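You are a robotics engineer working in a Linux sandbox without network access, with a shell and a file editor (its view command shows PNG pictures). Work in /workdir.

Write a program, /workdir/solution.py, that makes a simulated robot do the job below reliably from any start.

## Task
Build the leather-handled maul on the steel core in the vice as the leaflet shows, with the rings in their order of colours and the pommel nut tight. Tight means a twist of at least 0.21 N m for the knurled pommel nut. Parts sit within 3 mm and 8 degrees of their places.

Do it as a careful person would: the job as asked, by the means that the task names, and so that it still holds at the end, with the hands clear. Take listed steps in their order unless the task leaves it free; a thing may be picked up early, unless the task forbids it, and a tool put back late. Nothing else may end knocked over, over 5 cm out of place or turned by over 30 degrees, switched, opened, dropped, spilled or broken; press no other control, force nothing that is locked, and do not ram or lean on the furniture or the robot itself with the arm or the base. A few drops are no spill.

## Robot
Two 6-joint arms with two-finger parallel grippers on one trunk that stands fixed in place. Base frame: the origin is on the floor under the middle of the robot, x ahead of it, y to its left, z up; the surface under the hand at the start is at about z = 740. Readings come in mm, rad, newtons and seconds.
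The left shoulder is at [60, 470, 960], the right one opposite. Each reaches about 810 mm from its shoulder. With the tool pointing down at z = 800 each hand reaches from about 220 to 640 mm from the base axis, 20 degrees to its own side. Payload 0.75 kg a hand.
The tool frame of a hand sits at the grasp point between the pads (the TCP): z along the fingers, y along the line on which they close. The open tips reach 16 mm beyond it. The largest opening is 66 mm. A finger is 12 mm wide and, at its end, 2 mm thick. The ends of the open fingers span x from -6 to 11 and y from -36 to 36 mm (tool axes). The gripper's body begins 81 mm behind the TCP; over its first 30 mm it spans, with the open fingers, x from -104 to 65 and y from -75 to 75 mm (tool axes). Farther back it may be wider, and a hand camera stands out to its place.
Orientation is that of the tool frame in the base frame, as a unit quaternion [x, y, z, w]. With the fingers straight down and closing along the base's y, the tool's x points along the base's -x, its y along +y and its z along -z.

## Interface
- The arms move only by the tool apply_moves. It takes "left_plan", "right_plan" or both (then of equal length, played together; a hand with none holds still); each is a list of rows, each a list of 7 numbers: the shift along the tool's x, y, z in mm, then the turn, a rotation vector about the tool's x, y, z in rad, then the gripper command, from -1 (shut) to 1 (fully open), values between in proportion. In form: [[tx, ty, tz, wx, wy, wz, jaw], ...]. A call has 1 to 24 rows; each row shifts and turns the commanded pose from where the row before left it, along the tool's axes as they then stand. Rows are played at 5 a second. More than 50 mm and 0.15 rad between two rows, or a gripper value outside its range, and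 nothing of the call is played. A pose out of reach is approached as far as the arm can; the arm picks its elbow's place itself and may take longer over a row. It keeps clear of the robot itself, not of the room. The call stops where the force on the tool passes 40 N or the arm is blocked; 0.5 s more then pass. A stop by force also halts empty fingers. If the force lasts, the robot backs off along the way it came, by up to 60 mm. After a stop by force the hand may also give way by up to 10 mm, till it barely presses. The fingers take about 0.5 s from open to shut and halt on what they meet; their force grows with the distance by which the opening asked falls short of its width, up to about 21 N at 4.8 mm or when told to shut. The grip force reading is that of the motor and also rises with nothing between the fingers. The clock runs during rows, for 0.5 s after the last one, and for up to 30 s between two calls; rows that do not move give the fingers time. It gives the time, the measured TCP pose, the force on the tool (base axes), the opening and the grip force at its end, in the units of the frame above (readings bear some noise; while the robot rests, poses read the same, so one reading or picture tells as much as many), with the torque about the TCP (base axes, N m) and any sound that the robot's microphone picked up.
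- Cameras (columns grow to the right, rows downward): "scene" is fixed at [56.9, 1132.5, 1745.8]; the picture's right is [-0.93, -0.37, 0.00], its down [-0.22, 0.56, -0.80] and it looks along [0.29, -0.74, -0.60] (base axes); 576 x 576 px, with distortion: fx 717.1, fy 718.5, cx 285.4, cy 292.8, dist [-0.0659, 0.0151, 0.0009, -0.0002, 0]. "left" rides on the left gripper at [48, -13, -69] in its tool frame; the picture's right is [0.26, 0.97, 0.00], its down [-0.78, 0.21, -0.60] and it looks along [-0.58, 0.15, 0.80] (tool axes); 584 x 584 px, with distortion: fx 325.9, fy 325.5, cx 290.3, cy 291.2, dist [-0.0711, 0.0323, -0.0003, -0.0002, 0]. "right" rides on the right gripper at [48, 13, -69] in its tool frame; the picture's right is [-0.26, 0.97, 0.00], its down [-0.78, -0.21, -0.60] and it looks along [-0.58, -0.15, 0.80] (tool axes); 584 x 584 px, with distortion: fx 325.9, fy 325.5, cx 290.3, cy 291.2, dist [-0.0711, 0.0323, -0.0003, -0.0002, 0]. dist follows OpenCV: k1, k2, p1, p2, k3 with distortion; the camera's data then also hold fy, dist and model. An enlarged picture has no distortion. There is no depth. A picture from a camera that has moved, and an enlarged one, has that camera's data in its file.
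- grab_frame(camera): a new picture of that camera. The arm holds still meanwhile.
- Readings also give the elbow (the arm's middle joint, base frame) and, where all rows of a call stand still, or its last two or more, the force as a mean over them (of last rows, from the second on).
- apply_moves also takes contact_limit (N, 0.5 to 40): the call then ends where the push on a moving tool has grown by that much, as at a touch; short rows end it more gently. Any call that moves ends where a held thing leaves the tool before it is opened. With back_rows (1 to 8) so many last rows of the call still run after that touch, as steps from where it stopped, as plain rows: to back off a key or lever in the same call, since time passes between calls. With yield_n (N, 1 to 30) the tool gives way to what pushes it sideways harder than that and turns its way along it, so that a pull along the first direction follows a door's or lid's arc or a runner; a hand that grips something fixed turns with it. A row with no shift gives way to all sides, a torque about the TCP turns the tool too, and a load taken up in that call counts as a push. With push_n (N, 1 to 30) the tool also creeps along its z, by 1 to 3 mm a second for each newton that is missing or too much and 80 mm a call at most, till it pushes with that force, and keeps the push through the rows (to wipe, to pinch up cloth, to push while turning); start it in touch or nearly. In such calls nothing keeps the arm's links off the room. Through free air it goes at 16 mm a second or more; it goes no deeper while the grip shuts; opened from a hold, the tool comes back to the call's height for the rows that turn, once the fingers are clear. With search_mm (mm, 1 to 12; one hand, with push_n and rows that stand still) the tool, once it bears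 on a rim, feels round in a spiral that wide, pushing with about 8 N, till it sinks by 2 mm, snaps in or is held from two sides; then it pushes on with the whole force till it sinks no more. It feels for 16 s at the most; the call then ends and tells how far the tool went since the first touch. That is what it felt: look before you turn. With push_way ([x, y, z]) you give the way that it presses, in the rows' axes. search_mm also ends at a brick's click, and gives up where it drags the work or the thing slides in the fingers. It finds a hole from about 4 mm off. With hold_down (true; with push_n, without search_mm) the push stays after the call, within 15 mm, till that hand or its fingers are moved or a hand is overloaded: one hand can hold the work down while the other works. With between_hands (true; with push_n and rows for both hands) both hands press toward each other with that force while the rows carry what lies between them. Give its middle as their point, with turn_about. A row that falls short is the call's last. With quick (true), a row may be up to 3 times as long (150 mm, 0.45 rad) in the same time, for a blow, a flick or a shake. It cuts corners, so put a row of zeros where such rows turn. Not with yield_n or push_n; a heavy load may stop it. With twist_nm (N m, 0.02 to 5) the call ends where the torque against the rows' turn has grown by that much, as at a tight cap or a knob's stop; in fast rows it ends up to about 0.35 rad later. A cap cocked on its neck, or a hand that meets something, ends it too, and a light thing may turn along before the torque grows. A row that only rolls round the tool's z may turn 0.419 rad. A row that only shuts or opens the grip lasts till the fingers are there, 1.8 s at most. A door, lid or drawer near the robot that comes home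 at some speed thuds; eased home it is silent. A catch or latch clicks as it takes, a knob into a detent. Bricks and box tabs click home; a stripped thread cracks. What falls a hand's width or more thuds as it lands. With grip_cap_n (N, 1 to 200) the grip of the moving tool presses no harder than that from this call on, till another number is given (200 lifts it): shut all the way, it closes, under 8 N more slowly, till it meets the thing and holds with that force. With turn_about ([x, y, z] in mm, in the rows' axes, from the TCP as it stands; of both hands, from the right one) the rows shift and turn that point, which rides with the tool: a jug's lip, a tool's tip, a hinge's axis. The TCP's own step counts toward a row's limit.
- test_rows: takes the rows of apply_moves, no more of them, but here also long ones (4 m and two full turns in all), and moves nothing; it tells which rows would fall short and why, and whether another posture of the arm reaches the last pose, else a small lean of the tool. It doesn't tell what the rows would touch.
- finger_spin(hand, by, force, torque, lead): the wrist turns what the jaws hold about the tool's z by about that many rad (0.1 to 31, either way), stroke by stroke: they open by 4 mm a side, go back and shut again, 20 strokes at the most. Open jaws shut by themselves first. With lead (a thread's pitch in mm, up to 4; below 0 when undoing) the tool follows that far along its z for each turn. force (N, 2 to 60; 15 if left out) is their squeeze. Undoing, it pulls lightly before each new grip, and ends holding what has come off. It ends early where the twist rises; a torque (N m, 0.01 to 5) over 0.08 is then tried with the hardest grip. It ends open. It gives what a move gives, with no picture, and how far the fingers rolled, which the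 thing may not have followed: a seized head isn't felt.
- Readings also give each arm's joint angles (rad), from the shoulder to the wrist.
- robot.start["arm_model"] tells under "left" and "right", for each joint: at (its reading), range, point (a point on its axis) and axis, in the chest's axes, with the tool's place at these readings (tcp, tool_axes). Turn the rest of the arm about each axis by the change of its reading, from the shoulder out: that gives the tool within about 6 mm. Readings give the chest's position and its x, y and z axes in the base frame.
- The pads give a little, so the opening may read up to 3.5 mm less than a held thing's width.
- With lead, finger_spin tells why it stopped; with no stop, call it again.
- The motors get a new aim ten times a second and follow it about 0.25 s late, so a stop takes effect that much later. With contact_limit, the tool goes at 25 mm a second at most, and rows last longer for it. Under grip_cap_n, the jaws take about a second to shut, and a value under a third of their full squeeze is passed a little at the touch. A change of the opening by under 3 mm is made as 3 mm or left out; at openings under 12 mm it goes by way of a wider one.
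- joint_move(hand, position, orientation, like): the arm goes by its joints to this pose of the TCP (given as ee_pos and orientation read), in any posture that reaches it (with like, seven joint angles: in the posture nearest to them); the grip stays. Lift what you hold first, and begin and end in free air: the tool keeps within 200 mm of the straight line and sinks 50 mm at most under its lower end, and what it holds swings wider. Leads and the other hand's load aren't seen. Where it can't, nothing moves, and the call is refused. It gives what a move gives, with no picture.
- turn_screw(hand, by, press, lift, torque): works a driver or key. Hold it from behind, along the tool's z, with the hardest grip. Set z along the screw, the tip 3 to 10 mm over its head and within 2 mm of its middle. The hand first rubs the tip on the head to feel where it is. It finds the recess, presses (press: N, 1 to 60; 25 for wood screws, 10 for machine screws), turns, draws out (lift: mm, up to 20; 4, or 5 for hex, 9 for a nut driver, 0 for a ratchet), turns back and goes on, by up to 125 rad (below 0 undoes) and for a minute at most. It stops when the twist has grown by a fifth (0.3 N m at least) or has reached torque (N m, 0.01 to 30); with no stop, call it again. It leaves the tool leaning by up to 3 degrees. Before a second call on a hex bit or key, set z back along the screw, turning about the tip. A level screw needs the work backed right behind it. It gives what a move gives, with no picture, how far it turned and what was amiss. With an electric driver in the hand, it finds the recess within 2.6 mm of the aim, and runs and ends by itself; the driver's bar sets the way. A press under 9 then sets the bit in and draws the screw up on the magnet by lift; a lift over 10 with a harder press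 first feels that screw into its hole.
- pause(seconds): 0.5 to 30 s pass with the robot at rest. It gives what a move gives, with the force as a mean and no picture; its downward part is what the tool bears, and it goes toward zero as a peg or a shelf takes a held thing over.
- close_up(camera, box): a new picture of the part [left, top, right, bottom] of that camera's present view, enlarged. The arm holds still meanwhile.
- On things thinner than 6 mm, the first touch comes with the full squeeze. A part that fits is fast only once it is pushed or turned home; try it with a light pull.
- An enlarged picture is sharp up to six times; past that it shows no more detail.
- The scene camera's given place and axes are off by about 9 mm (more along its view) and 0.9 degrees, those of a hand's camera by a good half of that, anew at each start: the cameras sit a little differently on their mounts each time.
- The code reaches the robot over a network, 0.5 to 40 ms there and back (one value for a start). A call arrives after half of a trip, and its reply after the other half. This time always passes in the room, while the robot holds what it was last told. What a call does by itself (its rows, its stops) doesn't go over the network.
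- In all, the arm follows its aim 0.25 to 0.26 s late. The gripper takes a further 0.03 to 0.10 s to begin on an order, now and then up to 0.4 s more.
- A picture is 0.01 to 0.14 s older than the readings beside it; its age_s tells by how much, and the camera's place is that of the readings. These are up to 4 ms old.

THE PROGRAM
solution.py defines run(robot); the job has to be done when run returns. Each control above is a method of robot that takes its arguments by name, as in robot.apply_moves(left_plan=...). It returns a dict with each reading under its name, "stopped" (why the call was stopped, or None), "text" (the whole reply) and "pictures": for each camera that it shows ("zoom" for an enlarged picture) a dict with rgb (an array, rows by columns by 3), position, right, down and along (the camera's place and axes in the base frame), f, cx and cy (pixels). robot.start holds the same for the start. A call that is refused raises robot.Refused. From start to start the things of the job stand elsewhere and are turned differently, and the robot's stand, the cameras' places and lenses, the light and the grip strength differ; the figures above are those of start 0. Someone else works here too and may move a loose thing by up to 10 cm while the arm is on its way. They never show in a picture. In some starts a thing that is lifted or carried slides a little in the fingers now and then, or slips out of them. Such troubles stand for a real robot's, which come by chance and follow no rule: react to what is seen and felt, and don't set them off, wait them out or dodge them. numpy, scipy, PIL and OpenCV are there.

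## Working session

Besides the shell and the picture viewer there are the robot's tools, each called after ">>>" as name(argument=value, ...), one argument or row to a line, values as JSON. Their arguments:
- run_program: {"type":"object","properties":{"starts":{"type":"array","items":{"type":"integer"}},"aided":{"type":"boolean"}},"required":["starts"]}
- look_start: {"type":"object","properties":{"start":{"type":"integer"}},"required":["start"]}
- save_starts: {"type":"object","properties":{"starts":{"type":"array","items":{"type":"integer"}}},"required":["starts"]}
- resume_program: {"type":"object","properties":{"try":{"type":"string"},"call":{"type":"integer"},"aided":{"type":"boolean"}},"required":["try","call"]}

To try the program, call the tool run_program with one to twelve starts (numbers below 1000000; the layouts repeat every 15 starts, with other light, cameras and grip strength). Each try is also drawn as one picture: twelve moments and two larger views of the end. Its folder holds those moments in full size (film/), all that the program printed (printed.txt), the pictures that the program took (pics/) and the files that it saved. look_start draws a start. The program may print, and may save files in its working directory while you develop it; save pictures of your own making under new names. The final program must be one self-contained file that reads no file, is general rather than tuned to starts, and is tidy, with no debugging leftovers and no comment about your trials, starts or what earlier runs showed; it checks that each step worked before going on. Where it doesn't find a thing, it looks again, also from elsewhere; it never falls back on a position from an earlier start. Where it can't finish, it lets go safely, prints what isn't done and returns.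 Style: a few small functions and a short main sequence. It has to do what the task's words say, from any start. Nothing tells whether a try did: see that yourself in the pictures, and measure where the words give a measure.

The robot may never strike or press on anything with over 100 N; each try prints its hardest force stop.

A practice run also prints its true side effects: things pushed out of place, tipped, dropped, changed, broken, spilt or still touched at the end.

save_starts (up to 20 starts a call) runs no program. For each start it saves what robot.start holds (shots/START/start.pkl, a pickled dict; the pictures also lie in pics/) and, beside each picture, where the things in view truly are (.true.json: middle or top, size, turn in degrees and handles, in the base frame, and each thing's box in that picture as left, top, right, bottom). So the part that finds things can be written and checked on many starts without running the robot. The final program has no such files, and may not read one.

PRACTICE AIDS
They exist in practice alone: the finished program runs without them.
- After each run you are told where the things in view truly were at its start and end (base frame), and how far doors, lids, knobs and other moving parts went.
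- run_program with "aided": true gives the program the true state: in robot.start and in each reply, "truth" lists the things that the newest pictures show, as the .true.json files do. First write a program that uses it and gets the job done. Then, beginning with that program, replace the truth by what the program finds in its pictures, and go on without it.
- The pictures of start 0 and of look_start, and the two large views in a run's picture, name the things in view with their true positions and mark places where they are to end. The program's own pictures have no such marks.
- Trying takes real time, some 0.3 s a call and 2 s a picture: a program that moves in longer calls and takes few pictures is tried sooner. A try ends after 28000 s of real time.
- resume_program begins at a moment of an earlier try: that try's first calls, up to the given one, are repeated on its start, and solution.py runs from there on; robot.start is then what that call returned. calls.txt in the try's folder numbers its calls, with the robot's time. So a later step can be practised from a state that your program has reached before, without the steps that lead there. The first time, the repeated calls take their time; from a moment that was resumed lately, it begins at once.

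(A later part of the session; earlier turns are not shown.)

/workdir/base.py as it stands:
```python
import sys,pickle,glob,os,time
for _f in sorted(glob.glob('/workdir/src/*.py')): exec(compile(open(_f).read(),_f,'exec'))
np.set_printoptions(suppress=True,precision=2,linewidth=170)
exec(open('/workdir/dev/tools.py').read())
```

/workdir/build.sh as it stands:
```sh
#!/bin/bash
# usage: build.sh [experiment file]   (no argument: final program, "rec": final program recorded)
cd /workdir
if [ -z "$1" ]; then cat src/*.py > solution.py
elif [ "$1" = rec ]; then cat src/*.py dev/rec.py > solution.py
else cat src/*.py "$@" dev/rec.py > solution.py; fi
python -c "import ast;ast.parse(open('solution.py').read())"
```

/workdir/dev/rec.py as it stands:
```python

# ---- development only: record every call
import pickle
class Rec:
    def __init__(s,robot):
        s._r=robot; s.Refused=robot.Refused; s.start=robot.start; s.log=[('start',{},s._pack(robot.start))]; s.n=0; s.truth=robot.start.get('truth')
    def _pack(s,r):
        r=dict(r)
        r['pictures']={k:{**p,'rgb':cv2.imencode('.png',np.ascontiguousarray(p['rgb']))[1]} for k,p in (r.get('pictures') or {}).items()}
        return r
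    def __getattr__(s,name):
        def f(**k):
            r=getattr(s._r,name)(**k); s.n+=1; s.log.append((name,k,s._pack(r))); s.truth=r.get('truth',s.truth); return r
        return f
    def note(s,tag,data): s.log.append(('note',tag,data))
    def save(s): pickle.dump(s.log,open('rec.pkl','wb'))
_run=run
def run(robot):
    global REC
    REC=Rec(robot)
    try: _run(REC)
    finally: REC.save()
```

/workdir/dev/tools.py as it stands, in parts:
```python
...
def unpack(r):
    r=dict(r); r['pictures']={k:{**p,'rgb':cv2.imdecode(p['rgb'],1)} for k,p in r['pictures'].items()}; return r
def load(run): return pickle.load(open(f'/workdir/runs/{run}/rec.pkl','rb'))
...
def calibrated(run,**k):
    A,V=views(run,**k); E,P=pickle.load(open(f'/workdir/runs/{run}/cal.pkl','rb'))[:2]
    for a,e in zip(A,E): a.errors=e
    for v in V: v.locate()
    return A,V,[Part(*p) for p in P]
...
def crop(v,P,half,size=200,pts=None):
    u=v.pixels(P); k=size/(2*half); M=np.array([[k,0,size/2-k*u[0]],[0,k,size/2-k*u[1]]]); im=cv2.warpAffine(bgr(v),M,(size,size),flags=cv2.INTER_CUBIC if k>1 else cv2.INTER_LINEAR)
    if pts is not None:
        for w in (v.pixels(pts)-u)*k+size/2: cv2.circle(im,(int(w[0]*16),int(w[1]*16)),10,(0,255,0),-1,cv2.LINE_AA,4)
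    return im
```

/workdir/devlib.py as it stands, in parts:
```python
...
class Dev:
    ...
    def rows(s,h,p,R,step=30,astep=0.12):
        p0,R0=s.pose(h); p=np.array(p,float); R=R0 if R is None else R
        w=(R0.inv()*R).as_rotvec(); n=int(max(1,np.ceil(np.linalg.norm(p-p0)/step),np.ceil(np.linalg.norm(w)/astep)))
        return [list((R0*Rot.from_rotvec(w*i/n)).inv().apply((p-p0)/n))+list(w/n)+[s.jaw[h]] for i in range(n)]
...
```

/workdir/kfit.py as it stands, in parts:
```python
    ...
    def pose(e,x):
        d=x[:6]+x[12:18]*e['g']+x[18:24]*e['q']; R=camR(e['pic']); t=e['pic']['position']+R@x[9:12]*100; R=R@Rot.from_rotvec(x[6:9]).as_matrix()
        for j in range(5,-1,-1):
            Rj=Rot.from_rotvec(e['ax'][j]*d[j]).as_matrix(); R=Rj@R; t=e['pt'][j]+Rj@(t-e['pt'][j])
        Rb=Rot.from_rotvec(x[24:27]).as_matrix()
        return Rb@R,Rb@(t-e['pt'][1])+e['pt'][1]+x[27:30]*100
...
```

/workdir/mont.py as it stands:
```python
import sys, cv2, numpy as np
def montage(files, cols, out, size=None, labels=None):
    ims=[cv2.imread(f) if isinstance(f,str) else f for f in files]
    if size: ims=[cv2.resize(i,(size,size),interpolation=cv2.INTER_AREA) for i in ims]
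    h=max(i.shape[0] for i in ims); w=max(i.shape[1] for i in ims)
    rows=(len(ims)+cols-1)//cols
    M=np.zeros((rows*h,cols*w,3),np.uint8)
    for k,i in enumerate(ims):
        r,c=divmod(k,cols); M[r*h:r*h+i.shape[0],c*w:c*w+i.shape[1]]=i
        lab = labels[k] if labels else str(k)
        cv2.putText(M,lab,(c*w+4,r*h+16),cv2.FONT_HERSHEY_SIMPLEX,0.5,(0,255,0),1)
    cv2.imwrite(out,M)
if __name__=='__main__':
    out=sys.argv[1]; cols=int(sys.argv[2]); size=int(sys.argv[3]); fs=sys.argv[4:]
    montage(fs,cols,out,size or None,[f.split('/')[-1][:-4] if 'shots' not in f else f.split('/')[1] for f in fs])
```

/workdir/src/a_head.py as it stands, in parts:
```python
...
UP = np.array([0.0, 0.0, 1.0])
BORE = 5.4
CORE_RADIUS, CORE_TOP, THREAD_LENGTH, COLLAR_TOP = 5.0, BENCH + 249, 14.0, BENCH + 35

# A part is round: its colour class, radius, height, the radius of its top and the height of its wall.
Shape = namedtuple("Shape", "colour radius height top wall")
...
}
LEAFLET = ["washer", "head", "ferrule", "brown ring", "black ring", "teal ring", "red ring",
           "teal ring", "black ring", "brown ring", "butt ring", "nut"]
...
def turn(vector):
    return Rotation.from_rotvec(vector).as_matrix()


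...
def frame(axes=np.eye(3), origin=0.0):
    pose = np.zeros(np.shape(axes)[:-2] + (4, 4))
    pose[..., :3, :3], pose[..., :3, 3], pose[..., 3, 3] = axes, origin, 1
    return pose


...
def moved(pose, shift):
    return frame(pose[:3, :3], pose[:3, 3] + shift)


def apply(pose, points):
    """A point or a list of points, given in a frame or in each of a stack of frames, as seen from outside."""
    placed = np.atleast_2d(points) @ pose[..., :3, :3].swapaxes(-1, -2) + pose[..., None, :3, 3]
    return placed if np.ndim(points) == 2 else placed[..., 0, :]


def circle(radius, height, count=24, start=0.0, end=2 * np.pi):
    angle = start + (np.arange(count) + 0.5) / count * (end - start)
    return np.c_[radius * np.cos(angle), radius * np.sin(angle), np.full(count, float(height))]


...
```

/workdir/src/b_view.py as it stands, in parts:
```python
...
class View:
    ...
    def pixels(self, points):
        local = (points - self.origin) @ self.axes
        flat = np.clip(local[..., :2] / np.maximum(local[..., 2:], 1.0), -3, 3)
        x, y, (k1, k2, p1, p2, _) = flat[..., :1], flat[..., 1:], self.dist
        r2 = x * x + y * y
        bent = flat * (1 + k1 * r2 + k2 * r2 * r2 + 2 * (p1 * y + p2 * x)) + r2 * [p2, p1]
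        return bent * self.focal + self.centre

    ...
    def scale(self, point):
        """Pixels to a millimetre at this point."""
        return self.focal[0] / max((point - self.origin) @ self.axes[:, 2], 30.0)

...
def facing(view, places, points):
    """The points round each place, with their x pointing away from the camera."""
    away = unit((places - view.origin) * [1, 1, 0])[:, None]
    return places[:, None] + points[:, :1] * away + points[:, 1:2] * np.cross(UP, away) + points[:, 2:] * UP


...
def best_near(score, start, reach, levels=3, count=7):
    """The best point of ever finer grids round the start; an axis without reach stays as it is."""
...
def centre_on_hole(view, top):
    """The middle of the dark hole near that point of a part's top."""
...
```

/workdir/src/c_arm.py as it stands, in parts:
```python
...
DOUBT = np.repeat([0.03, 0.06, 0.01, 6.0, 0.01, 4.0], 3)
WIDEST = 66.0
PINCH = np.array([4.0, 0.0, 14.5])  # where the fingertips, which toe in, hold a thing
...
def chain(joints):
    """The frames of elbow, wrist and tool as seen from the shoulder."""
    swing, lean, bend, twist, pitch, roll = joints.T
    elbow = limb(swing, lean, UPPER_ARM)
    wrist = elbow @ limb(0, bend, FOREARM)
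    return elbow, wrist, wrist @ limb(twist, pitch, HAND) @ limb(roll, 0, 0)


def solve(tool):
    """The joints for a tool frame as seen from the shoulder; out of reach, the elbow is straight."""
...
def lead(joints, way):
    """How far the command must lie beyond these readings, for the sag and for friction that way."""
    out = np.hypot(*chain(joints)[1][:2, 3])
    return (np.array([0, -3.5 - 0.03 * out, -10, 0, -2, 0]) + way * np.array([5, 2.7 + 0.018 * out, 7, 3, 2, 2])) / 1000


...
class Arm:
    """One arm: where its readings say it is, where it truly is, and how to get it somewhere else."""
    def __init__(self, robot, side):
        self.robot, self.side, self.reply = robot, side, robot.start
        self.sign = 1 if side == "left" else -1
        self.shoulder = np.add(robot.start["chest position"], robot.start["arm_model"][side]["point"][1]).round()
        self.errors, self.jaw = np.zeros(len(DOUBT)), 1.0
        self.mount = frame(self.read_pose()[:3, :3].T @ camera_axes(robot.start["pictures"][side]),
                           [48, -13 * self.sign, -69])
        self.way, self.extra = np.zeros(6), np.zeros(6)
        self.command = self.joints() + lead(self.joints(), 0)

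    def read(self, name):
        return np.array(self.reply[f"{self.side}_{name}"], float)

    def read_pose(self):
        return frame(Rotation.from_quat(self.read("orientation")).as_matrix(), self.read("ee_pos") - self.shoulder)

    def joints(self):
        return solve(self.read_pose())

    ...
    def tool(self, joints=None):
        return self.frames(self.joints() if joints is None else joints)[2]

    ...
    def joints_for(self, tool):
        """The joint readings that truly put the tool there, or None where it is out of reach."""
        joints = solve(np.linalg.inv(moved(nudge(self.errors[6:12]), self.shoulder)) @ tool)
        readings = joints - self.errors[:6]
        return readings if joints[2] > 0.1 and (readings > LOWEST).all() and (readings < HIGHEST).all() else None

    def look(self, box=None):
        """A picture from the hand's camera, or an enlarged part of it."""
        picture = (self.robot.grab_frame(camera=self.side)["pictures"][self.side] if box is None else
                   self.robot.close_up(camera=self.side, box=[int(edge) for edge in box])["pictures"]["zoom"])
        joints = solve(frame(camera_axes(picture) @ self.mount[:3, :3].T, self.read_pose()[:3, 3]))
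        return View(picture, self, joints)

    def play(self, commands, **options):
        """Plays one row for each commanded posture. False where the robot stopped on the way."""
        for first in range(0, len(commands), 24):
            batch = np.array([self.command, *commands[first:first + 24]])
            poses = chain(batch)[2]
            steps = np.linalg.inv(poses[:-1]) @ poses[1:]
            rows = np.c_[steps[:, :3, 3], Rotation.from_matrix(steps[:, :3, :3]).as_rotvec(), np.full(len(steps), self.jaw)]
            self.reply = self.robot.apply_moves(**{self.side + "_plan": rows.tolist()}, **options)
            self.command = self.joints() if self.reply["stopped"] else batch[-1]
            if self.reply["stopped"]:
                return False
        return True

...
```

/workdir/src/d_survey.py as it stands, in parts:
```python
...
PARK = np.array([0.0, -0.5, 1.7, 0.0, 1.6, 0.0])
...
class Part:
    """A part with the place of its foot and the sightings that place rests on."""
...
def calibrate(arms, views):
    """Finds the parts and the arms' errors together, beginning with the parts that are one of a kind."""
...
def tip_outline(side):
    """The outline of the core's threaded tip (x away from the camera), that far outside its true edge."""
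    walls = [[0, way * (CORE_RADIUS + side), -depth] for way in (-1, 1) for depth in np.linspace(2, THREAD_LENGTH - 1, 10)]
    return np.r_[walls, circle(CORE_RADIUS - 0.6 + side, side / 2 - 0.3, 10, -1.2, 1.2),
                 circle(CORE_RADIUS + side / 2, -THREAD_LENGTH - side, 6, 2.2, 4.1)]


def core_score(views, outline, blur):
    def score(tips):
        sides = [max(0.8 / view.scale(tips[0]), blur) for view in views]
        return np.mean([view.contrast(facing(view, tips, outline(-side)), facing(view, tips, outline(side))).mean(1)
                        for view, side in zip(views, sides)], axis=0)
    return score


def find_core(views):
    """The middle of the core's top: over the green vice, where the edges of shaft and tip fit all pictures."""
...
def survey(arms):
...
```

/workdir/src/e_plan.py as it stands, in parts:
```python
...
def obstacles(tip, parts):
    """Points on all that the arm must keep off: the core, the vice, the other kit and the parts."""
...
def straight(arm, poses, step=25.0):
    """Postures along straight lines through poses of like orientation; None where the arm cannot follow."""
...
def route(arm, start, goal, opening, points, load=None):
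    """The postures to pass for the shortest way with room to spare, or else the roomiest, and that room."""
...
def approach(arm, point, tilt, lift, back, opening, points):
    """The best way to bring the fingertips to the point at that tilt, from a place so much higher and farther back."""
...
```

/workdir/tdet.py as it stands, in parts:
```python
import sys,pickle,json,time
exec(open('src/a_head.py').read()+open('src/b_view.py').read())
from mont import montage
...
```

>>> run_program(
  starts=[2],
  aided=true,
)

```text
start 2: the program ran to its end; ended at 256 s after 106 calls; force stops 0; side effects: maul washer is still touched; picture: runs/013_start2/film.png
truly, at the start (base frame, mm): wide brass washer middle [374.0, 196.0, 744.0], turned -49.0 degrees; maul head middle [599.0, 220.0, 775.0], turned -80.0 degrees; tapered brass ferrule middle [307.0, 35.0, 748.0], turned -175.0 degrees; leather handle ring middle [249.0, -60.0, 747.0], turned -172.0 degrees; leather handle ring middle [570.0, 1.0, 747.0], turned -176.0 degrees; leather handle ring middle [626.0, 32.0, 747.0], turned -44.0 degrees; leather handle ring middle [466.0, -98.0, 747.0], turned -119.0 degrees; leather handle ring middle [293.0, 257.0, 747.0], turned 118.0 degrees; leather handle ring middle [321.0, -116.0, 747.0], turned -144.0 degrees; leather handle ring middle [466.0, 129.0, 747.0], turned -170.0 degrees; steel butt ring middle [565.0, -89.0, 745.0], turned 105.0 degrees; knurled pommel nut middle [384.0, -3.0, 751.0], turned -81.0 degrees
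truly, at the end (base frame, mm): wide brass washer middle [466.0, 18.0, 993.0], turned -129.0 degrees; maul head middle [599.0, 220.0, 775.0], turned -80.0 degrees; leather handle ring middle [249.0, -60.0, 747.0], turned -172.0 degrees; leather handle ring middle [570.0, 1.0, 747.0], turned -176.0 degrees; leather handle ring middle [626.0, 32.0, 747.0], turned -44.0 degrees; leather handle ring middle [466.0, -98.0, 747.0], turned -119.0 degrees; leather handle ring middle [293.0, 257.0, 747.0], turned 118.0 degrees; leather handle ring middle [321.0, -116.0, 747.0], turned -144.0 degrees; leather handle ring middle [466.0, 129.0, 747.0], turned -170.0 degrees; steel butt ring middle [565.0, -89.0, 745.0], turned 105.0 degrees; maul leaflet middle [791.0, 53.0, 873.0], turned -91.0 degrees
[0.18075188 0.35942108] [468.0, 15.7, 988.9]
washer left 50 d [0.3, 1.1] e0 [-1.8, -2.9, 3.2] e1 [0.0, 0.5, 0.4] 7 gap 45.7 33.2
room 0.4 3
  seen [0.9, 0.5] 11.699999809265137 e0 [1.4, -0.4, 2.9] e1 [0.5, -0.6, -0.3] 8 in [1.5, -1.5, -0.8] F [-2.5, 6.6, 7.9] gap 45.7
```

```bash
cd /workdir; python - <<'E'
from base import *
A,V,P=calibrated('013_start2'); tip=pickle.load(open('runs/013_start2/cal.pkl','rb'))[2]
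pin=lambda v:apply(v.arm.tool(v.joints),PINCH)
ims=[crop(v,pin(v),130,400,pin(v)[None]) for v in V[22:25]]
v=V[26]; ims+=[crop(v,tip+15*UP,292,400,facing(v,tip[None],tip_outline(0))[0])]+[crop(v,tip,292,400,tip+circle(5,0)) for v in(V[28],V[30])]
montage(ims,3,'v/a.png')
E
```

```text
(no output)
```

View /workdir/v/a.png

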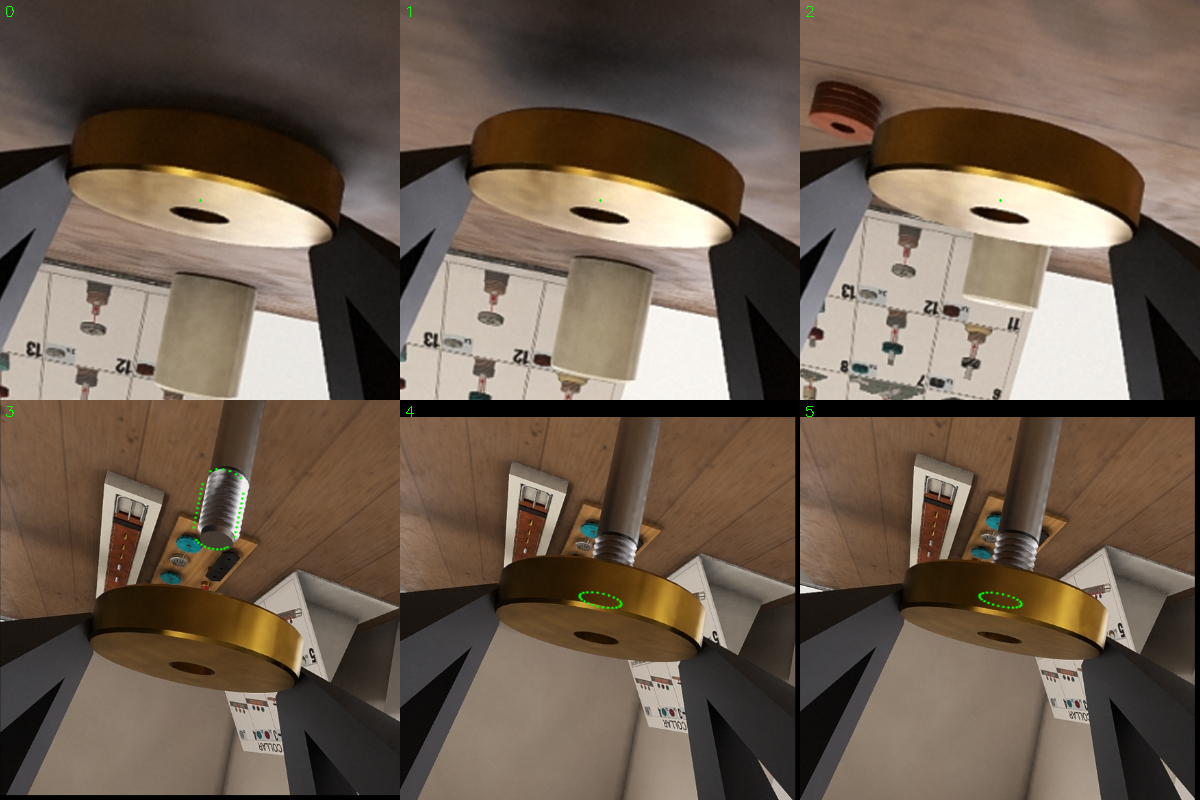

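```bash
cd /workdir; cat >> dev/tools.py <<'E'
def trace(run,side,first=0,last=10**9):
    L=[e for e in load(run) if e[0]!='note']
    class R: start=unpack(L[0][2])
    a=Arm(R,side); T=chain(a.command)[2]; c0=a.command; q0=a.joints()
    for i,(n,k,r) in enumerate(L):
        if n=='apply_moves' and side+'_plan' in k:
            for row in k[side+'_plan']: T=T@frame(turn(row[3:6]),row[:3])
            a.reply=r; q=a.joints(); c=solve(T)
            if r['stopped']: T=a.read_pose()
            if first<=i<=last: print(i,len(k[side+'_plan']),'dc',((c-c0)*1e3).round().astype(int),'dq',((q-q0)*1e3).round().astype(int),'lag',((c-q)*1e3).round().astype(int),'F',a.read('ft_force').round())
            c0,q0=c,q
    print(q)
E
python - <<'E'
from base import *
trace('013_start2','left',66,106)
E
```

```text
66 24 dc [-410  390  169  627 -304 -955] dq [-392  390  163  611 -303 -936] lag [-7 -3 -3  9 -7 -7] F [0. 0. 1.]
67 24 dc [-410  390  169  627 -304 -955] dq [-415  391  168  621 -307 -953] lag [-2 -4 -2 15 -4 -9] F [-0.  0.  1.]
68 19 dc [-308  292  127  470 -228 -717] dq [-308  297  124  475 -227 -719] lag [-1 -9  0 10 -4 -7] F [ 1. -1.  2.]
71 21 dc [ 110  215 -110  234   -7 -188] dq [  97  216  -99  233  -13 -189] lag [ 11  -9 -10  11   1  -6] F [-0.  1.  2.]
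72 2 dc [  6 -16  17   8   8   0] dq [10  0  7 15  7 -3] lag [  8 -26  -1   4   3  -3] F [ 1. -2. -3.]
73 2 dc [-10  -5   0 -11   0   0] dq [ -2   0   0 -18   5   2] lag [  0 -30  -2  11  -2  -5] F [ 1. -1. -3.]
74 2 dc [-1 -5  0 15 -9  0] dq [  2  -8   1  26 -15  -5] lag [ -3 -26  -2   1   5   0] F [ 2. -2. -2.]
75 2 dc [ -3  15 -12 -19  12   0] dq [ -1   0   1 -18   8  -2] lag [ -4 -11 -15   0   9   2] F [0. 1. 0.]
76 2 dc [-1  4 -3  0  0  0] dq [ 0  0 -1 -3  0  1] lag [ -5  -6 -17   2   9   1] F [0. 1. 2.]
77 2 dc [-1  4 -2  0  0  0] dq [-2  3  0  1  1 -2] lag [ -4  -4 -18   1   8   3] F [-1.  2.  2.]
78 3 dc [  0  18  -4  26   6 -16] dq [-1 20 -6 15 11 -8] lag [ -3  -7 -17  12   3  -5] F [-1.  2.  2.]
79 3 dc [0 0 0 0 0 0] dq [-2  2 -2  7  3 -4] lag [ -1  -9 -16   5   0  -1] F [-1.  2.  3.]
81 6 dc [ 10 -69  26 -49 -18  62] dq [  4 -50  16 -38 -23  49] lag [  5 -28  -5  -6   5  12] F [ 1. -2. -4.]
83 17 dc [-110 -180   88 -205   20  149] dq [-103 -182   87 -212   17  151] lag [ -2 -26  -5   1   8  10] F [ 1. -2. -4.]
85 24 dc [  -4 -578 -358 -813  303 1176] dq [  -3 -583 -336 -815  309 1178] lag [ -3 -20 -27   3   1   7] F [ 0.  1. -4.]
86 24 dc [ 253  357 -463 -816   -5 1237] dq [ 243  344 -464 -808    1 1236] lag [  8  -8 -25  -5  -5   8] F [-2.  3. -4.]
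87 24 dc [ 243  344 -409 -797  -29 1212] dq [ 245  345 -425 -790  -29 1209] lag [  6  -9 -10 -13  -5  11] F [1. 0. 0.]
88 4 dc [  0   8 102 -46 -73  82] dq [  1  10 101 -48 -72  91] lag [  4 -10  -9 -10  -6   2] F [ 1. -1. -0.]
89 2 dc [  0 -18 -16 -13 -11   0] dq [  0   0  -2  -5 -10  -2] lag [  5 -29 -23 -18  -7   4] F [-0.  1. -2.]
90 2 dc [ 0 -2 -4  0  0  0] dq [ 1  0 -7 -8  0  0] lag [  4 -31 -20 -10  -7   4] F [ 0. -1. -2.]
93 6 dc [  0  35  56 -37 -39  47] dq [  0  14  42 -32 -41  45] lag [  4 -10  -6 -15  -4   6] F [ 1. -0.  1.]
94 2 dc [ 0  0  0  5 10  9] dq [ 0  1  2  1  5 11] lag [  3 -12  -8 -10   1   4] F [ 0. -1.  0.]
95 2 dc [ 0  0  0 -7  1  2] dq [ 0 -1  5 -5 -2  6] lag [  3 -11 -13 -12   3   1] F [-1.  0. -1.]
96 2 dc [ 0  0  0 -1 -5  0] dq [-1  1 -2  1  2 -6] lag [  4 -12 -10 -14  -3   6] F [ 1. -0. -0.]
97 2 dc [ 0  0  0  8 -2  0] dq [0 1 0 1 3 1] lag [  4 -13 -10  -7  -9   6] F [-2.  1. -1.]
98 2 dc [ 0  0  0  0 -5  3] dq [  0  -1   4   2 -11  -1] lag [  4 -12 -14 -10  -3   9] F [-1.  1. -1.]
99 2 dc [ 0  0  0 -8  4  5] dq [ 1  1  0 -3  3  6] lag [  3 -13 -14 -15  -1   8] F [-1. -0. -1.]
100 2 dc [ 0  0  0 -4  0  3] dq [0 0 0 0 0 0] lag [  3 -13 -14 -19  -1  11] F [-1.  0. -1.]
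101 2 dc [ 0  0  0 -4  0  3] dq [ 0  1 -2 -7  0  6] lag [  3 -14 -12 -16  -1   9] F [ 1. -1. -0.]
104 13 dc [  0  12  27 -28 -31  41] dq [  4  -1  16 -37 -16  41] lag [ -1  -1  -1  -7 -16   9] F [-2.  6.  8.]
[-0.64  0.7   1.08 -0.83  0.91  1.19]
```

```bash
cd /workdir; python - <<'E'
s=open('src/c_arm.py').read()
a=s.index('    def play(self')
s=s[:a]+'''    def send(self, rows, **options):
        """Plays rows of shifts and turns. False where the robot stopped on the way."""
        for first in range(0, len(rows), 24):
            plan = [[*map(float, row), self.jaw] for row in rows[first:first + 24]]
            self.reply = self.robot.apply_moves(**{self.side + "_plan": plan}, **options)
            if self.reply["stopped"]:
                self.way = np.zeros(6)
                return False
        return True

    def move(self, postures, step=35.0, **options):
        """Goes through these joint readings, leading each joint by its sag and friction."""
        before = self.joints()
        commands = [before + lead(before, self.way)]
        for posture in postures:
            self.way = np.where(abs(posture - before) > 0.002, np.sign(posture - before), self.way)
            goal = posture + lead(posture, self.way)
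            change = abs(goal - commands[-1])
            count = int(max(change @ [700, 700, 500, 200, 200, 0] / step, change.sum() / 0.145)) + 1
            commands += list(np.linspace(commands[-1], goal, count + 1)[1:])
            before = posture
        poses = chain(np.array(commands + commands[-1:] * 3))[2]
        steps = np.linalg.inv(poses[:-1]) @ poses[1:]
        return self.send(np.c_[steps[:, :3, 3], Rotation.from_matrix(steps[:, :3, :3]).as_rotvec()], **options)

    def settle(self, tool, tolerance=1.2):
        """Corrects the joints till the fingertips are within the tolerance of their place in that pose."""
        posture = self.joints_for(tool)
        for _ in range(6):
            if posture is None or np.linalg.norm(apply(self.tool(), PINCH) - apply(tool, PINCH)) < tolerance:
                return
            joints = self.joints()
            self.move([np.where(abs(posture - joints) * [600, 600, 400, 100, 200, 50] > tolerance / 2, posture, joints)])

    def grip(self, opening, **options):
        self.jaw = float(np.clip(2 * opening / WIDEST - 1, -1, 1))
        self.send(np.zeros((3, 6)), **options)
        return float(self.read("finger_gap"))


'''
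s=s.replace("        self.way, self.extra = np.zeros(6), np.zeros(6)\n        self.command = self.joints() + lead(self.joints(), 0)\n","")
s=s.replace("self.errors, self.jaw = np.zeros(len(DOUBT)), 1.0","self.errors, self.way, self.jaw = np.zeros(len(DOUBT)), np.zeros(6), 1.0")
s=s.replace("[5, 2.7 + 0.018 * out, 7, 3, 2, 2]","[4, 2.5 + 0.016 * out, 6, 3, 3, 3]")
open('src/c_arm.py','w').write(s)
s=open('dev/tools.py').read()
s=s.replace("T=chain(a.command)[2]; c0=a.command;","c0=a.joints()+lead(a.joints(),0); T=chain(c0)[2];")
open('dev/tools.py','w').write(s)
E
cat >> dev/rec.py <<'E'
def f(x): return np.round(np.array(x,float),1).tolist()
def restore(robot,run):
    st=pickle.load(open(f'/workdir/runs/{run}/rec.pkl','rb'))[0][2]; now=robot.start; robot.log[0]=('start',{},st); robot.log.append(('pause',{},robot._pack(now)))
    robot.start=st; arms=[Arm(robot,s) for s in('left','right')]; c=pickle.load(open(f'/workdir/runs/{run}/cal.pkl','rb')); pickle.dump(c,open('cal.pkl','wb'))
    for a,e in zip(arms,c[0]): a.errors=e; a.reply=now
    return arms,[Part(*p) for p in c[1]],c[2]
E
cat > dev/e1.py <<'E'
def run(robot):
    (a,_),P,tip=restore(robot,'013_start2'); a.jaw=-1
    pos=lambda:f(apply(a.tool(),PINCH)-tip)
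    print(pos()); down=-a.tool()[2,:3]; t=a.reply['clock']
    a.send(np.zeros((3,6)),push_n=6,search_mm=4,push_way=down.tolist())
    print(pos(),a.reply['clock']-t,a.reply['stopped'],a.reply['text'][:60],{k:v for k,v in a.reply.items() if not k.startswith(('left_','right_','chest','pic','text','truth'))}); a.look()
    T=a.tool(); end=moved(T,[0,0,COLLAR_TOP+8-apply(T,PINCH)[2]])
    for k in range(4):
        a.move(straight(a,[T+(end-T)*k/4,T+(end-T)*(k+1)/4],15)[1:],12); print(pos(),f(a.read('ft_force')),a.reply['stopped']); a.look()
    a.grip(60); print({k:v for k,v in a.reply.items() if not k.startswith(('left_','right_','chest','pic','text','truth'))})
    T=a.tool(); a.move(straight(a,[T,moved(T,-50*T[:3,2]+20*UP)])[1:]); a.look()
E
./build.sh dev/e1.py
```

```text
(no output)
```

>>> resume_program(
  try="013_start2",
  call=101,
  aided=true,
)

```text
start 2: the program ran to its end; ended at 280 s after 13 calls; force stops 0; side effects: none; picture: runs/014_start2/film.png
truly, at the start (base frame, mm): wide brass washer middle [374.0, 196.0, 744.0], turned -49.0 degrees; maul head middle [599.0, 220.0, 775.0], turned -80.0 degrees; tapered brass ferrule middle [307.0, 35.0, 748.0], turned -175.0 degrees; leather handle ring middle [249.0, -60.0, 747.0], turned -172.0 degrees; leather handle ring middle [570.0, 1.0, 747.0], turned -176.0 degrees; leather handle ring middle [626.0, 32.0, 747.0], turned -44.0 degrees; leather handle ring middle [466.0, -98.0, 747.0], turned -119.0 degrees; leather handle ring middle [293.0, 257.0, 747.0], turned 118.0 degrees; leather handle ring middle [321.0, -116.0, 747.0], turned -144.0 degrees; leather handle ring middle [466.0, 129.0, 747.0], turned -170.0 degrees; steel butt ring middle [565.0, -89.0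, 745.0], turned 105.0 degrees; knurled pommel nut middle [384.0, -3.0, 751.0], turned -81.0 degrees
truly, at the end (base frame, mm): wide brass washer middle [464.0, 20.0, 778.0], turned -124.0 degrees; maul head middle [599.0, 220.0, 775.0], turned -80.0 degrees; leather handle ring middle [249.0, -60.0, 747.0], turned -172.0 degrees; leather handle ring middle [570.0, 1.0, 747.0], turned -176.0 degrees; leather handle ring middle [626.0, 32.0, 747.0], turned -44.0 degrees; leather handle ring middle [466.0, -98.0, 747.0], turned -119.0 degrees; leather handle ring middle [293.0, 257.0, 747.0], turned 118.0 degrees; leather handle ring middle [321.0, -116.0, 747.0], turned -144.0 degrees; leather handle ring middle [466.0, 129.0, 747.0], turned -170.0 degrees; steel butt ring middle [565.0, -89.0, 745.0], turned 105.0 degrees; knurled pommel nut middle [384.0, -3.0, 751.0], turned -81.0 degrees; maul leaflet middle [791.0, 53.0, 873.0], turned -91.0 degrees
[0.3, -0.9, 5.8]
[0.3, 1.2, -66.5] 11.0 None clock: 263.7
left_ee_pos: [459.6, 27.1, 930.1]
left_orientat {'stopped': None, 'clock': 263.7, "left joints allow a turn about the tool's z of": [1.571, -4.363], 'the left tool went since the first touch': [-0.9, 1.7, -71.6]}
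[0.4, 1.3, -105.4] [5.0, -6.3, 2.0] None
[0.1, 1.3, -137.2] [4.3, -4.4, 1.7] None
[0.4, 1.4, -169.5] [4.6, -4.9, 1.5] None
[0.2, 1.2, -207.0] [1.1, -2.4, 1.8] None
{'stopped': None, 'clock': 277.0, "left joints allow a turn about the tool's z of": [1.222, -4.887]}
```

```bash
cd /workdir; python - <<'E'
s=open('src/a_head.py').read()
a=s.index('# A part is round'); b=s.index('LEAFLET =')
s=s[:a]+'''# A part is round: its colour class, radius and height, the radius of its top, the height of its wall
# and the height at which it is held.
Shape = namedtuple("Shape", "colour radius height top wall hold")
SHAPES = {
    "washer": Shape("brass", 24.0, 9.0, 23.0, 8.0, 5.0),
    "head": Shape("pale", 27.0, 70.0, 25.0, 68.0, 48.0),
    "ferrule": Shape("brass", 22.0, 16.0, 14.0, 7.0, 4.5),
    "brown ring": Shape("brown", 14.5, 14.0, 14.5, 14.0, 6.5),
    "black ring": Shape("black", 16.0, 14.0, 16.0, 14.0, 6.5),
    "teal ring": Shape("teal", 17.0, 14.0, 17.0, 14.0, 6.5),
    "red ring": Shape("red", 17.5, 14.0, 17.5, 14.0, 6.5),
    "butt ring": Shape("pale", 18.0, 10.0, 16.5, 8.5, 5.0),
    "nut": Shape("brass", 15.0, 23.0, 8.0, 17.0, 8.0),
}
'''+s[b:]
s=s.replace("BENCH + 35\n","BENCH + 34\n")
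open('src/a_head.py','w').write(s)
E
cat > dev/e_pp.py <<'E'
def zoom(arm,point,half):
    v=arm.look(); u=v.pixels(point); w=half*v.scale(point); u=np.clip(u,w,584-w)
    return arm.look(np.clip(np.r_[u-w,u+w],0,584))
def travel(arm,pose,w,pts,load=None):
    way,room=route(arm,arm.joints(),arm.joints_for(pose),w,pts,load)
    if room<8: print('room',f(room),len(way))
    if not arm.move(way): print('STOP',arm.reply['stopped'])
def line(arm,b,step=20,**k):
    s=straight(arm,[frame(b[:3,:3],arm.tool()[:3,3]),b],15)
    if not arm.move(s[1:] if s else [arm.joints_for(b)],step,**k): print('STOP',arm.reply['stopped'])
def run(robot):
    arms=[Arm(robot,s) for s in('left','right')]
    V=survey(arms); P,m=calibrate(arms,V); tip=find_core(V); print(np.percentile(m,[50,90]).round(2),f(tip))
    pickle.dump(([a.errors for a in arms],[(p.kind,p.foot) for p in P],tip),open('cal.pkl','wb'))
    stack=[]; z=COLLAR_TOP
    for k in LEAFLET[:11]:
        p=next(p for p in P if p.kind==k); P.remove(p); pts=obstacles(tip,P+stack); g=p.shape.hold; w=min(66,2*p.shape.radius+12); best=None
        for a in arms:
            for t in(20,30,40,46,50):
                x=approach(a,p.foot+g*UP,np.radians(t),35,45,w,pts)
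                y=x and approach(a,np.r_[tip[:2],z+g+3],np.radians(t),tip[2]+17-z,0,w,obstacles(tip,P))
                if y and(best is None or x.cost+y.cost<best[0]): best=(x.cost+y.cost,a,t,x,y)
        _,a,t,x,y=best
        for o in arms:
            if o is not a and abs(o.joints()-PARK).max()>.1: o.move(route(o,o.joints(),PARK,66,obstacles(tip,P+stack+[p]))[0])
        a.grip(w); travel(a,x.hover,w,obstacles(tip,P+stack+[p]))
        robot.note('table',(robot.n+2,k,p.foot)); v=zoom(a,p.foot+p.shape.height*UP,45); top=centre_on_hole(v,p.foot+p.shape.height*UP); d=(top-p.foot)*[1,1,0]
        goal=moved(x.goal,d); line(a,moved(goal,6*UP)); n=robot.n; a.settle(moved(goal,6*UP),2)
        line(a,goal); a.settle(goal,1.2); e1=apply(a.tool(),PINCH)-apply(goal,PINCH); n=robot.n-n
        gap=a.grip(0); T=a.tool(); foot=apply(np.linalg.inv(T),p.foot+d); foot[1]=0; axis=T[2,:3]
        msg=[k[:5],a.side[0],t,'d',f(d[:2]),'e',f(e1),n,'gap',f(gap-2*p.shape.radius)]
        if gap<10: print(*msg); return
        line(a,moved(goal,15*UP)); line(a,x.hover); robot.note('lift',(robot.n+2,k,foot,axis)); zoom(a,apply(a.tool(),foot+axis*p.shape.height/2),45)
        body=foot+np.r_[circle(p.shape.radius,0,8),circle(p.shape.radius,p.shape.height,8)]@np.array([np.cross([0,1,0],axis),[0,1,0],axis])
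        travel(a,y.hover,gap,pts,body)
        robot.note('hover',(robot.n+2,k,foot,axis)); v=zoom(a,tip+(5+p.shape.height/2)*UP,35+p.shape.height/3)
        if a.read('finger_gap')<10: print(*msg,'LOST'); return
        seen,sc=best_near(core_score([v],tip_outline,.2),tip,[2,2,0],3)
        T=y.hover; above=moved(T,seen+4*UP-apply(T,foot)); line(a,above); a.settle(above,1.5); e1=apply(a.tool(),foot)-tip; t0=a.reply['clock']
        a.send(np.zeros((3,6)),push_n=5,search_mm=4,push_way=(-a.tool()[2,:3]).tolist()); e2=apply(a.tool(),foot)-tip
        print(*msg,'| seen',f((seen-tip)[:2]),'at',f(e1),'in',f(e2),f(a.reply['clock']-t0),a.reply['stopped'] or '',end=' ')
        robot.note('on',(robot.n+2,k,foot,axis)); zoom(a,apply(a.tool(),foot+axis*p.shape.height/2),45)
        if e2[2]>-5: return
        T=a.tool(); end=moved(T,(z+1-apply(T,foot)[2])*UP); line(a,end,12); print('end',f(apply(a.tool(),foot)[2]-z))
        a.grip(w); line(a,moved(end,-45*end[:3,2]+10*UP)); robot.note('seat',(robot.n+1,k,z)); a.look()
        stack.append(Part(k,np.r_[tip[:2],z])); z+=p.shape.height
E
./build.sh dev/e_pp.py
```

```text
(no output)
```

>>> run_program(
  starts=[2,4],
  aided=true,
)

```text
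start 2: the program ran to its end; ended at 948 s after 375 calls; force stops 0; side effects: none; picture: runs/015_start2/film.png
truly, at the start (base frame, mm): wide brass washer middle [374.0, 196.0, 744.0], turned -49.0 degrees; maul head middle [599.0, 220.0, 775.0], turned -80.0 degrees; tapered brass ferrule middle [307.0, 35.0, 748.0], turned -175.0 degrees; leather handle ring middle [249.0, -60.0, 747.0], turned -172.0 degrees; leather handle ring middle [570.0, 1.0, 747.0], turned -176.0 degrees; leather handle ring middle [626.0, 32.0, 747.0], turned -44.0 degrees; leather handle ring middle [466.0, -98.0, 747.0], turned -119.0 degrees; leather handle ring middle [293.0, 257.0, 747.0], turned 118.0 degrees; leather handle ring middle [321.0, -116.0, 747.0], turned -144.0 degrees; leather handle ring middle [466.0, 129.0, 747.0], turned -170.0 degrees; steel butt ring middle [565.0, -89.0, 745.0], turned 105.0 degrees; knurled pommel nut middle [384.0, -3.0, 751.0], turned -81.0 degrees
truly, at the end (base frame, mm): wide brass washer middle [465.0, 20.0, 778.0], turned -117.0 degrees; maul head middle [465.0, 20.0, 818.0], turned -102.0 degrees; tapered brass ferrule middle [465.0, 19.0, 861.0], turned -127.0 degrees; leather handle ring middle [249.0, -60.0, 747.0], turned -172.0 degrees; leather handle ring middle [465.0, 20.0, 946.0], turned 146.0 degrees; leather handle ring middle [465.0, 20.0, 904.0], turned -65.0 degrees; leather handle ring middle [465.0, 19.0, 918.0], turned -144.0 degrees; leather handle ring middle [465.0, 20.0, 932.0], turned 163.0 degrees; leather handle ring middle [465.0, 20.0, 890.0], turned -149.0 degrees; leather handle ring middle [465.0, 20.0, 876.0], turned -177.0 degrees; steel butt ring middle [565.0,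 -89.0, 745.0], turned 105.0 degrees; knurled pommel nut middle [384.0, -3.0, 751.0], turned -81.0 degrees
[0.15 0.3 ] [468.6, 15.8, 988.9]
room -3.7 2
washe l 50 d [0.3, 1.0] e [0.6, 1.0, 0.4] 1 gap -2.3 | seen [0.5, 0.3] at [-0.2, -0.0, 5.2] in [-0.0, 1.7, -49.9] 15.7  end 0.4
room -2.8 2
head l 50 d [1.1, -0.5] e [0.3, -1.0, -0.3] 2 gap -1.4 | seen [1.3, -1.1] at [2.0, -1.4, 3.1] in [0.1, -1.3, -77.5] 9.7  end 1.9
room 0.3 2
ferru l 50 d [0.9, 0.1] e [-0.4, 0.5, 0.6] 2 gap -1.9 | seen [0.0, 1.1] at [-0.1, -0.1, 3.6] in [-0.1, 0.3, -65.6] 12.5  end 0.2
room 4.9 2
brown l 50 d [1.5, 0.0] e [0.1, -0.2, -0.3] 4 gap -1.8 | seen [0.2, 1.0] at [-0.0, 0.7, 4.2] in [-0.4, 0.2, -73.0] 15.9  end 1.8
room 5.9 2
black l 40 d [-0.1, 1.3] e [-0.1, 0.1, -1.1] 4 gap -1.8 | seen [0.1, 0.9] at [0.3, 1.0, 5.3] in [0.1, 1.2, -58.3] 12.6  end 0.3
room 4.3 2
teal  l 46 d [0.7, 0.0] e [0.7, -0.4, 0.2] 6 gap -1.4 | seen [0.2, 1.2] at [0.9, 1.5, 3.3] in [0.5, 0.1, -54.6] 12.6  end -0.1
room 6.4 2
red r r 30 d [0.0, 0.6] e [-0.4, 0.0, 0.5] 2 gap -2.1 | seen [0.5, 1.0] at [-0.5, 4.0, 5.3] in [0.2, 1.2, -14.7] 9.8 stopped in row 3 (right hand): it sank and bears again, or is held from two sides; the commanded pose is now the measured one end 8.2
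room 3.9 2
teal  l 40 d [1.2, -0.1] e [1.0, 0.4, 0.1] 1 gap -2.0 | seen [0.2, 0.8] at [0.1, 1.0, 2.7] in [-0.1, 0.8, -64.2] 21.6  end -0.7
room 3.6 2
black r 46 d [0.1, 0.5] e [-0.9, 0.1, -1.3] 7 gap -1.9 | seen [1.3, 1.5] at [0.5, 2.0, 3.0] in [0.9, 1.3, -14.6] 4.3 stopped in row 3 (right hand): it sank and bears again, or is held from two sides; the commanded pose is now the measured one end 33.8
brown l 30 d [-0.2, 0.7] e [-1.2, 4.7, 35.4] 13 gap -29.0

start 4: the program ran to its end; ended at 987 s after 437 calls; force stops 0; side effects: none; picture: runs/015_start4/film.png
truly, at the start (base frame, mm): wide brass washer middle [471.0, -274.0, 744.0], turned 51.0 degrees; maul head middle [378.0, -83.0, 775.0], turned -91.0 degrees; tapered brass ferrule middle [598.0, -354.0, 748.0], turned 166.0 degrees; leather handle ring middle [374.0, 11.0, 747.0], turned 60.0 degrees; leather handle ring middle [471.0, 238.0, 747.0], turned 162.0 degrees; leather handle ring middle [285.0, -374.0, 747.0], turned 52.0 degrees; leather handle ring middle [623.0, -247.0, 747.0], turned -59.0 degrees; leather handle ring middle [455.0, 90.0, 747.0], turned -97.0 degrees; leather handle ring middle [486.0, -413.0, 747.0], turned 111.0 degrees; leather handle ring middle [576.0, -103.0, 747.0], turned -98.0 degrees; steel butt ring middle [549.0, -231.0, 745.0], turned -39.0 degrees; knurled pommel nut middle [352.0, -294.0, 751.0], turned 48.0 degrees
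truly, at the end (base frame, mm): wide brass washer middle [465.0, -130.0, 778.0], turned 96.0 degrees; maul head middle [465.0, -130.0, 818.0], turned -112.0 degrees; tapered brass ferrule middle [465.0, -131.0, 861.0], turned -159.0 degrees; leather handle ring middle [465.0, -130.0, 876.0], turned 61.0 degrees; leather handle ring middle [465.0, -130.0, 890.0], turned 145.0 degrees; leather handle ring middle [465.0, -130.0, 931.0], turned 109.0 degrees; leather handle ring middle [465.0, -130.0, 918.0], turned -41.0 degrees; leather handle ring middle [465.0, -130.0, 904.0], turned -126.0 degrees; leather handle ring middle [465.0, -130.0, 945.0], turned 178.0 degrees; leather handle ring middle [465.0, -130.0, 959.0], turned -152.0 degrees; steel butt ring middle [465.0, -130.0, 971.0], turned -26.0 degrees; knurled pommel nut middle [352.0, -294.0, 751.0], turned 48.0 degrees; maul leaflet middle [797.0, -170.0, 873.0], turned -90.0 degrees
988.7]
room -1.0 2
washe r 50 d [1.7, 1.3] e [-0.2, 0.5, 0.1] 1 gap -0.7 | seen [0.0, 2.0] at [1.3, 2.1, 3.3] in [0.7, 1.3, -13.6] 5.5 stopped in row 3 (right hand): it sank and bears again, or is held from two sides; the commanded pose is now the measured one end 1.9
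room -3.4 2
head r 50 d [1.9, 1.3] e [0.9, 0.2, 0.6] 6 gap -0.6 | seen [1.5, -0.2] at [1.8, 0.4, 3.1] in [2.0, 0.6, -39.6] 5.7 stopped in row 3 (right hand): it sank and bears again, or is held from two sides; the commanded pose is now the measured one end 2.9
room -0.1 2
ferru r 50 d [1.5, 0.3] e [-0.1, 0.9, 0.4] 6 gap -0.5 | seen [0.1, 0.6] at [-0.5, 1.3, 3.9] in [0.5, 0.3, -74.4] 12.6  end 1.5
room 5.2 2
brown r 40 d [1.0, 1.0] e [-0.3, 0.1, -0.1] 2 gap -1.7 | seen [1.3, 0.9] at [1.7, 0.4, 4.4] in [0.6, 0.2, -15.0] 7.5 stopped in row 3 (right hand): it sank and bears again, or is held from two sides; the commanded pose is now the measured one end 4.0
room 5.1 2
black l 50 d [0.8, 0.8] e [-0.1, -0.1, 0.2] 6 gap -1.3 | seen [0.2, 0.6] at [1.0, -0.2, 4.1] in [1.3, -1.6, -10.5] 5.0 stopped in row 3 (left hand): it sank and bears again, or is held from two sides; the commanded pose is now the measured one end -0.4
room 6.0 2
teal  r 30 d [0.3, 1.1] e [0.6, 0.9, 0.9] 8 gap -1.2 | seen [0.4, 1.0] at [1.6, 1.8, 4.3] in [0.5, 0.7, -54.9] 13.7  end 0.3
red r r 20 d [0.4, 1.0] e [-0.4, -0.8, -0.6] 3 gap -1.7 | seen [-1.8, 0.0] at [-2.4, 0.7, 4.8] in [0.2, 0.6, -58.4] 12.5  end 0.2
room 7.9 2
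teal  r 30 d [1.0, 0.9] e [0.6, -0.4, -0.1] 1 gap -1.2 | seen [0.3, 0.9] at [0.7, 1.2, 2.8] in [0.6, 1.2, -14.1] 4.3 stopped in row 3 (right hand): it sank and bears again, or is held from two sides; the commanded pose is now the measured one end 2.3
room 5.0 2
black r 40 d [1.2, 0.1] e [-0.4, -0.2, -0.6] 4 gap -1.6 | seen [1.4, 1.4] at [2.5, 1.8, 4.7] in [1.8, 1.2, -14.1] 4.9 stopped in row 3 (right hand): it sank and bears again, or is held from two sides; the commanded pose is now the measured one end 33.9
room 5.0 2
brown r 40 d [-0.3, 1.8] e [0.6, -0.6, 0.0] 10 gap -1.7 | seen [1.1, 1.4] at [0.5, 0.9, 3.8] in [1.2, 1.9, -7.1] 8.2 stopped in row 3 (right hand): it sank and bears again, or is held from two sides; the commanded pose is now the measured one end 20.4
butt  r 20 d [0.5, 1.0] e [2.0, 1.7, 2.9] 8 gap -1.2 | seen [0.0, 0.8] at [0.7, -0.1, 4.6] in [0.7, 1.2, -21.9] 5.1 stopped in row 3 (right hand): it sank and bears again, or is held from two sides; the commanded pose is now the measured one end 0.6
```

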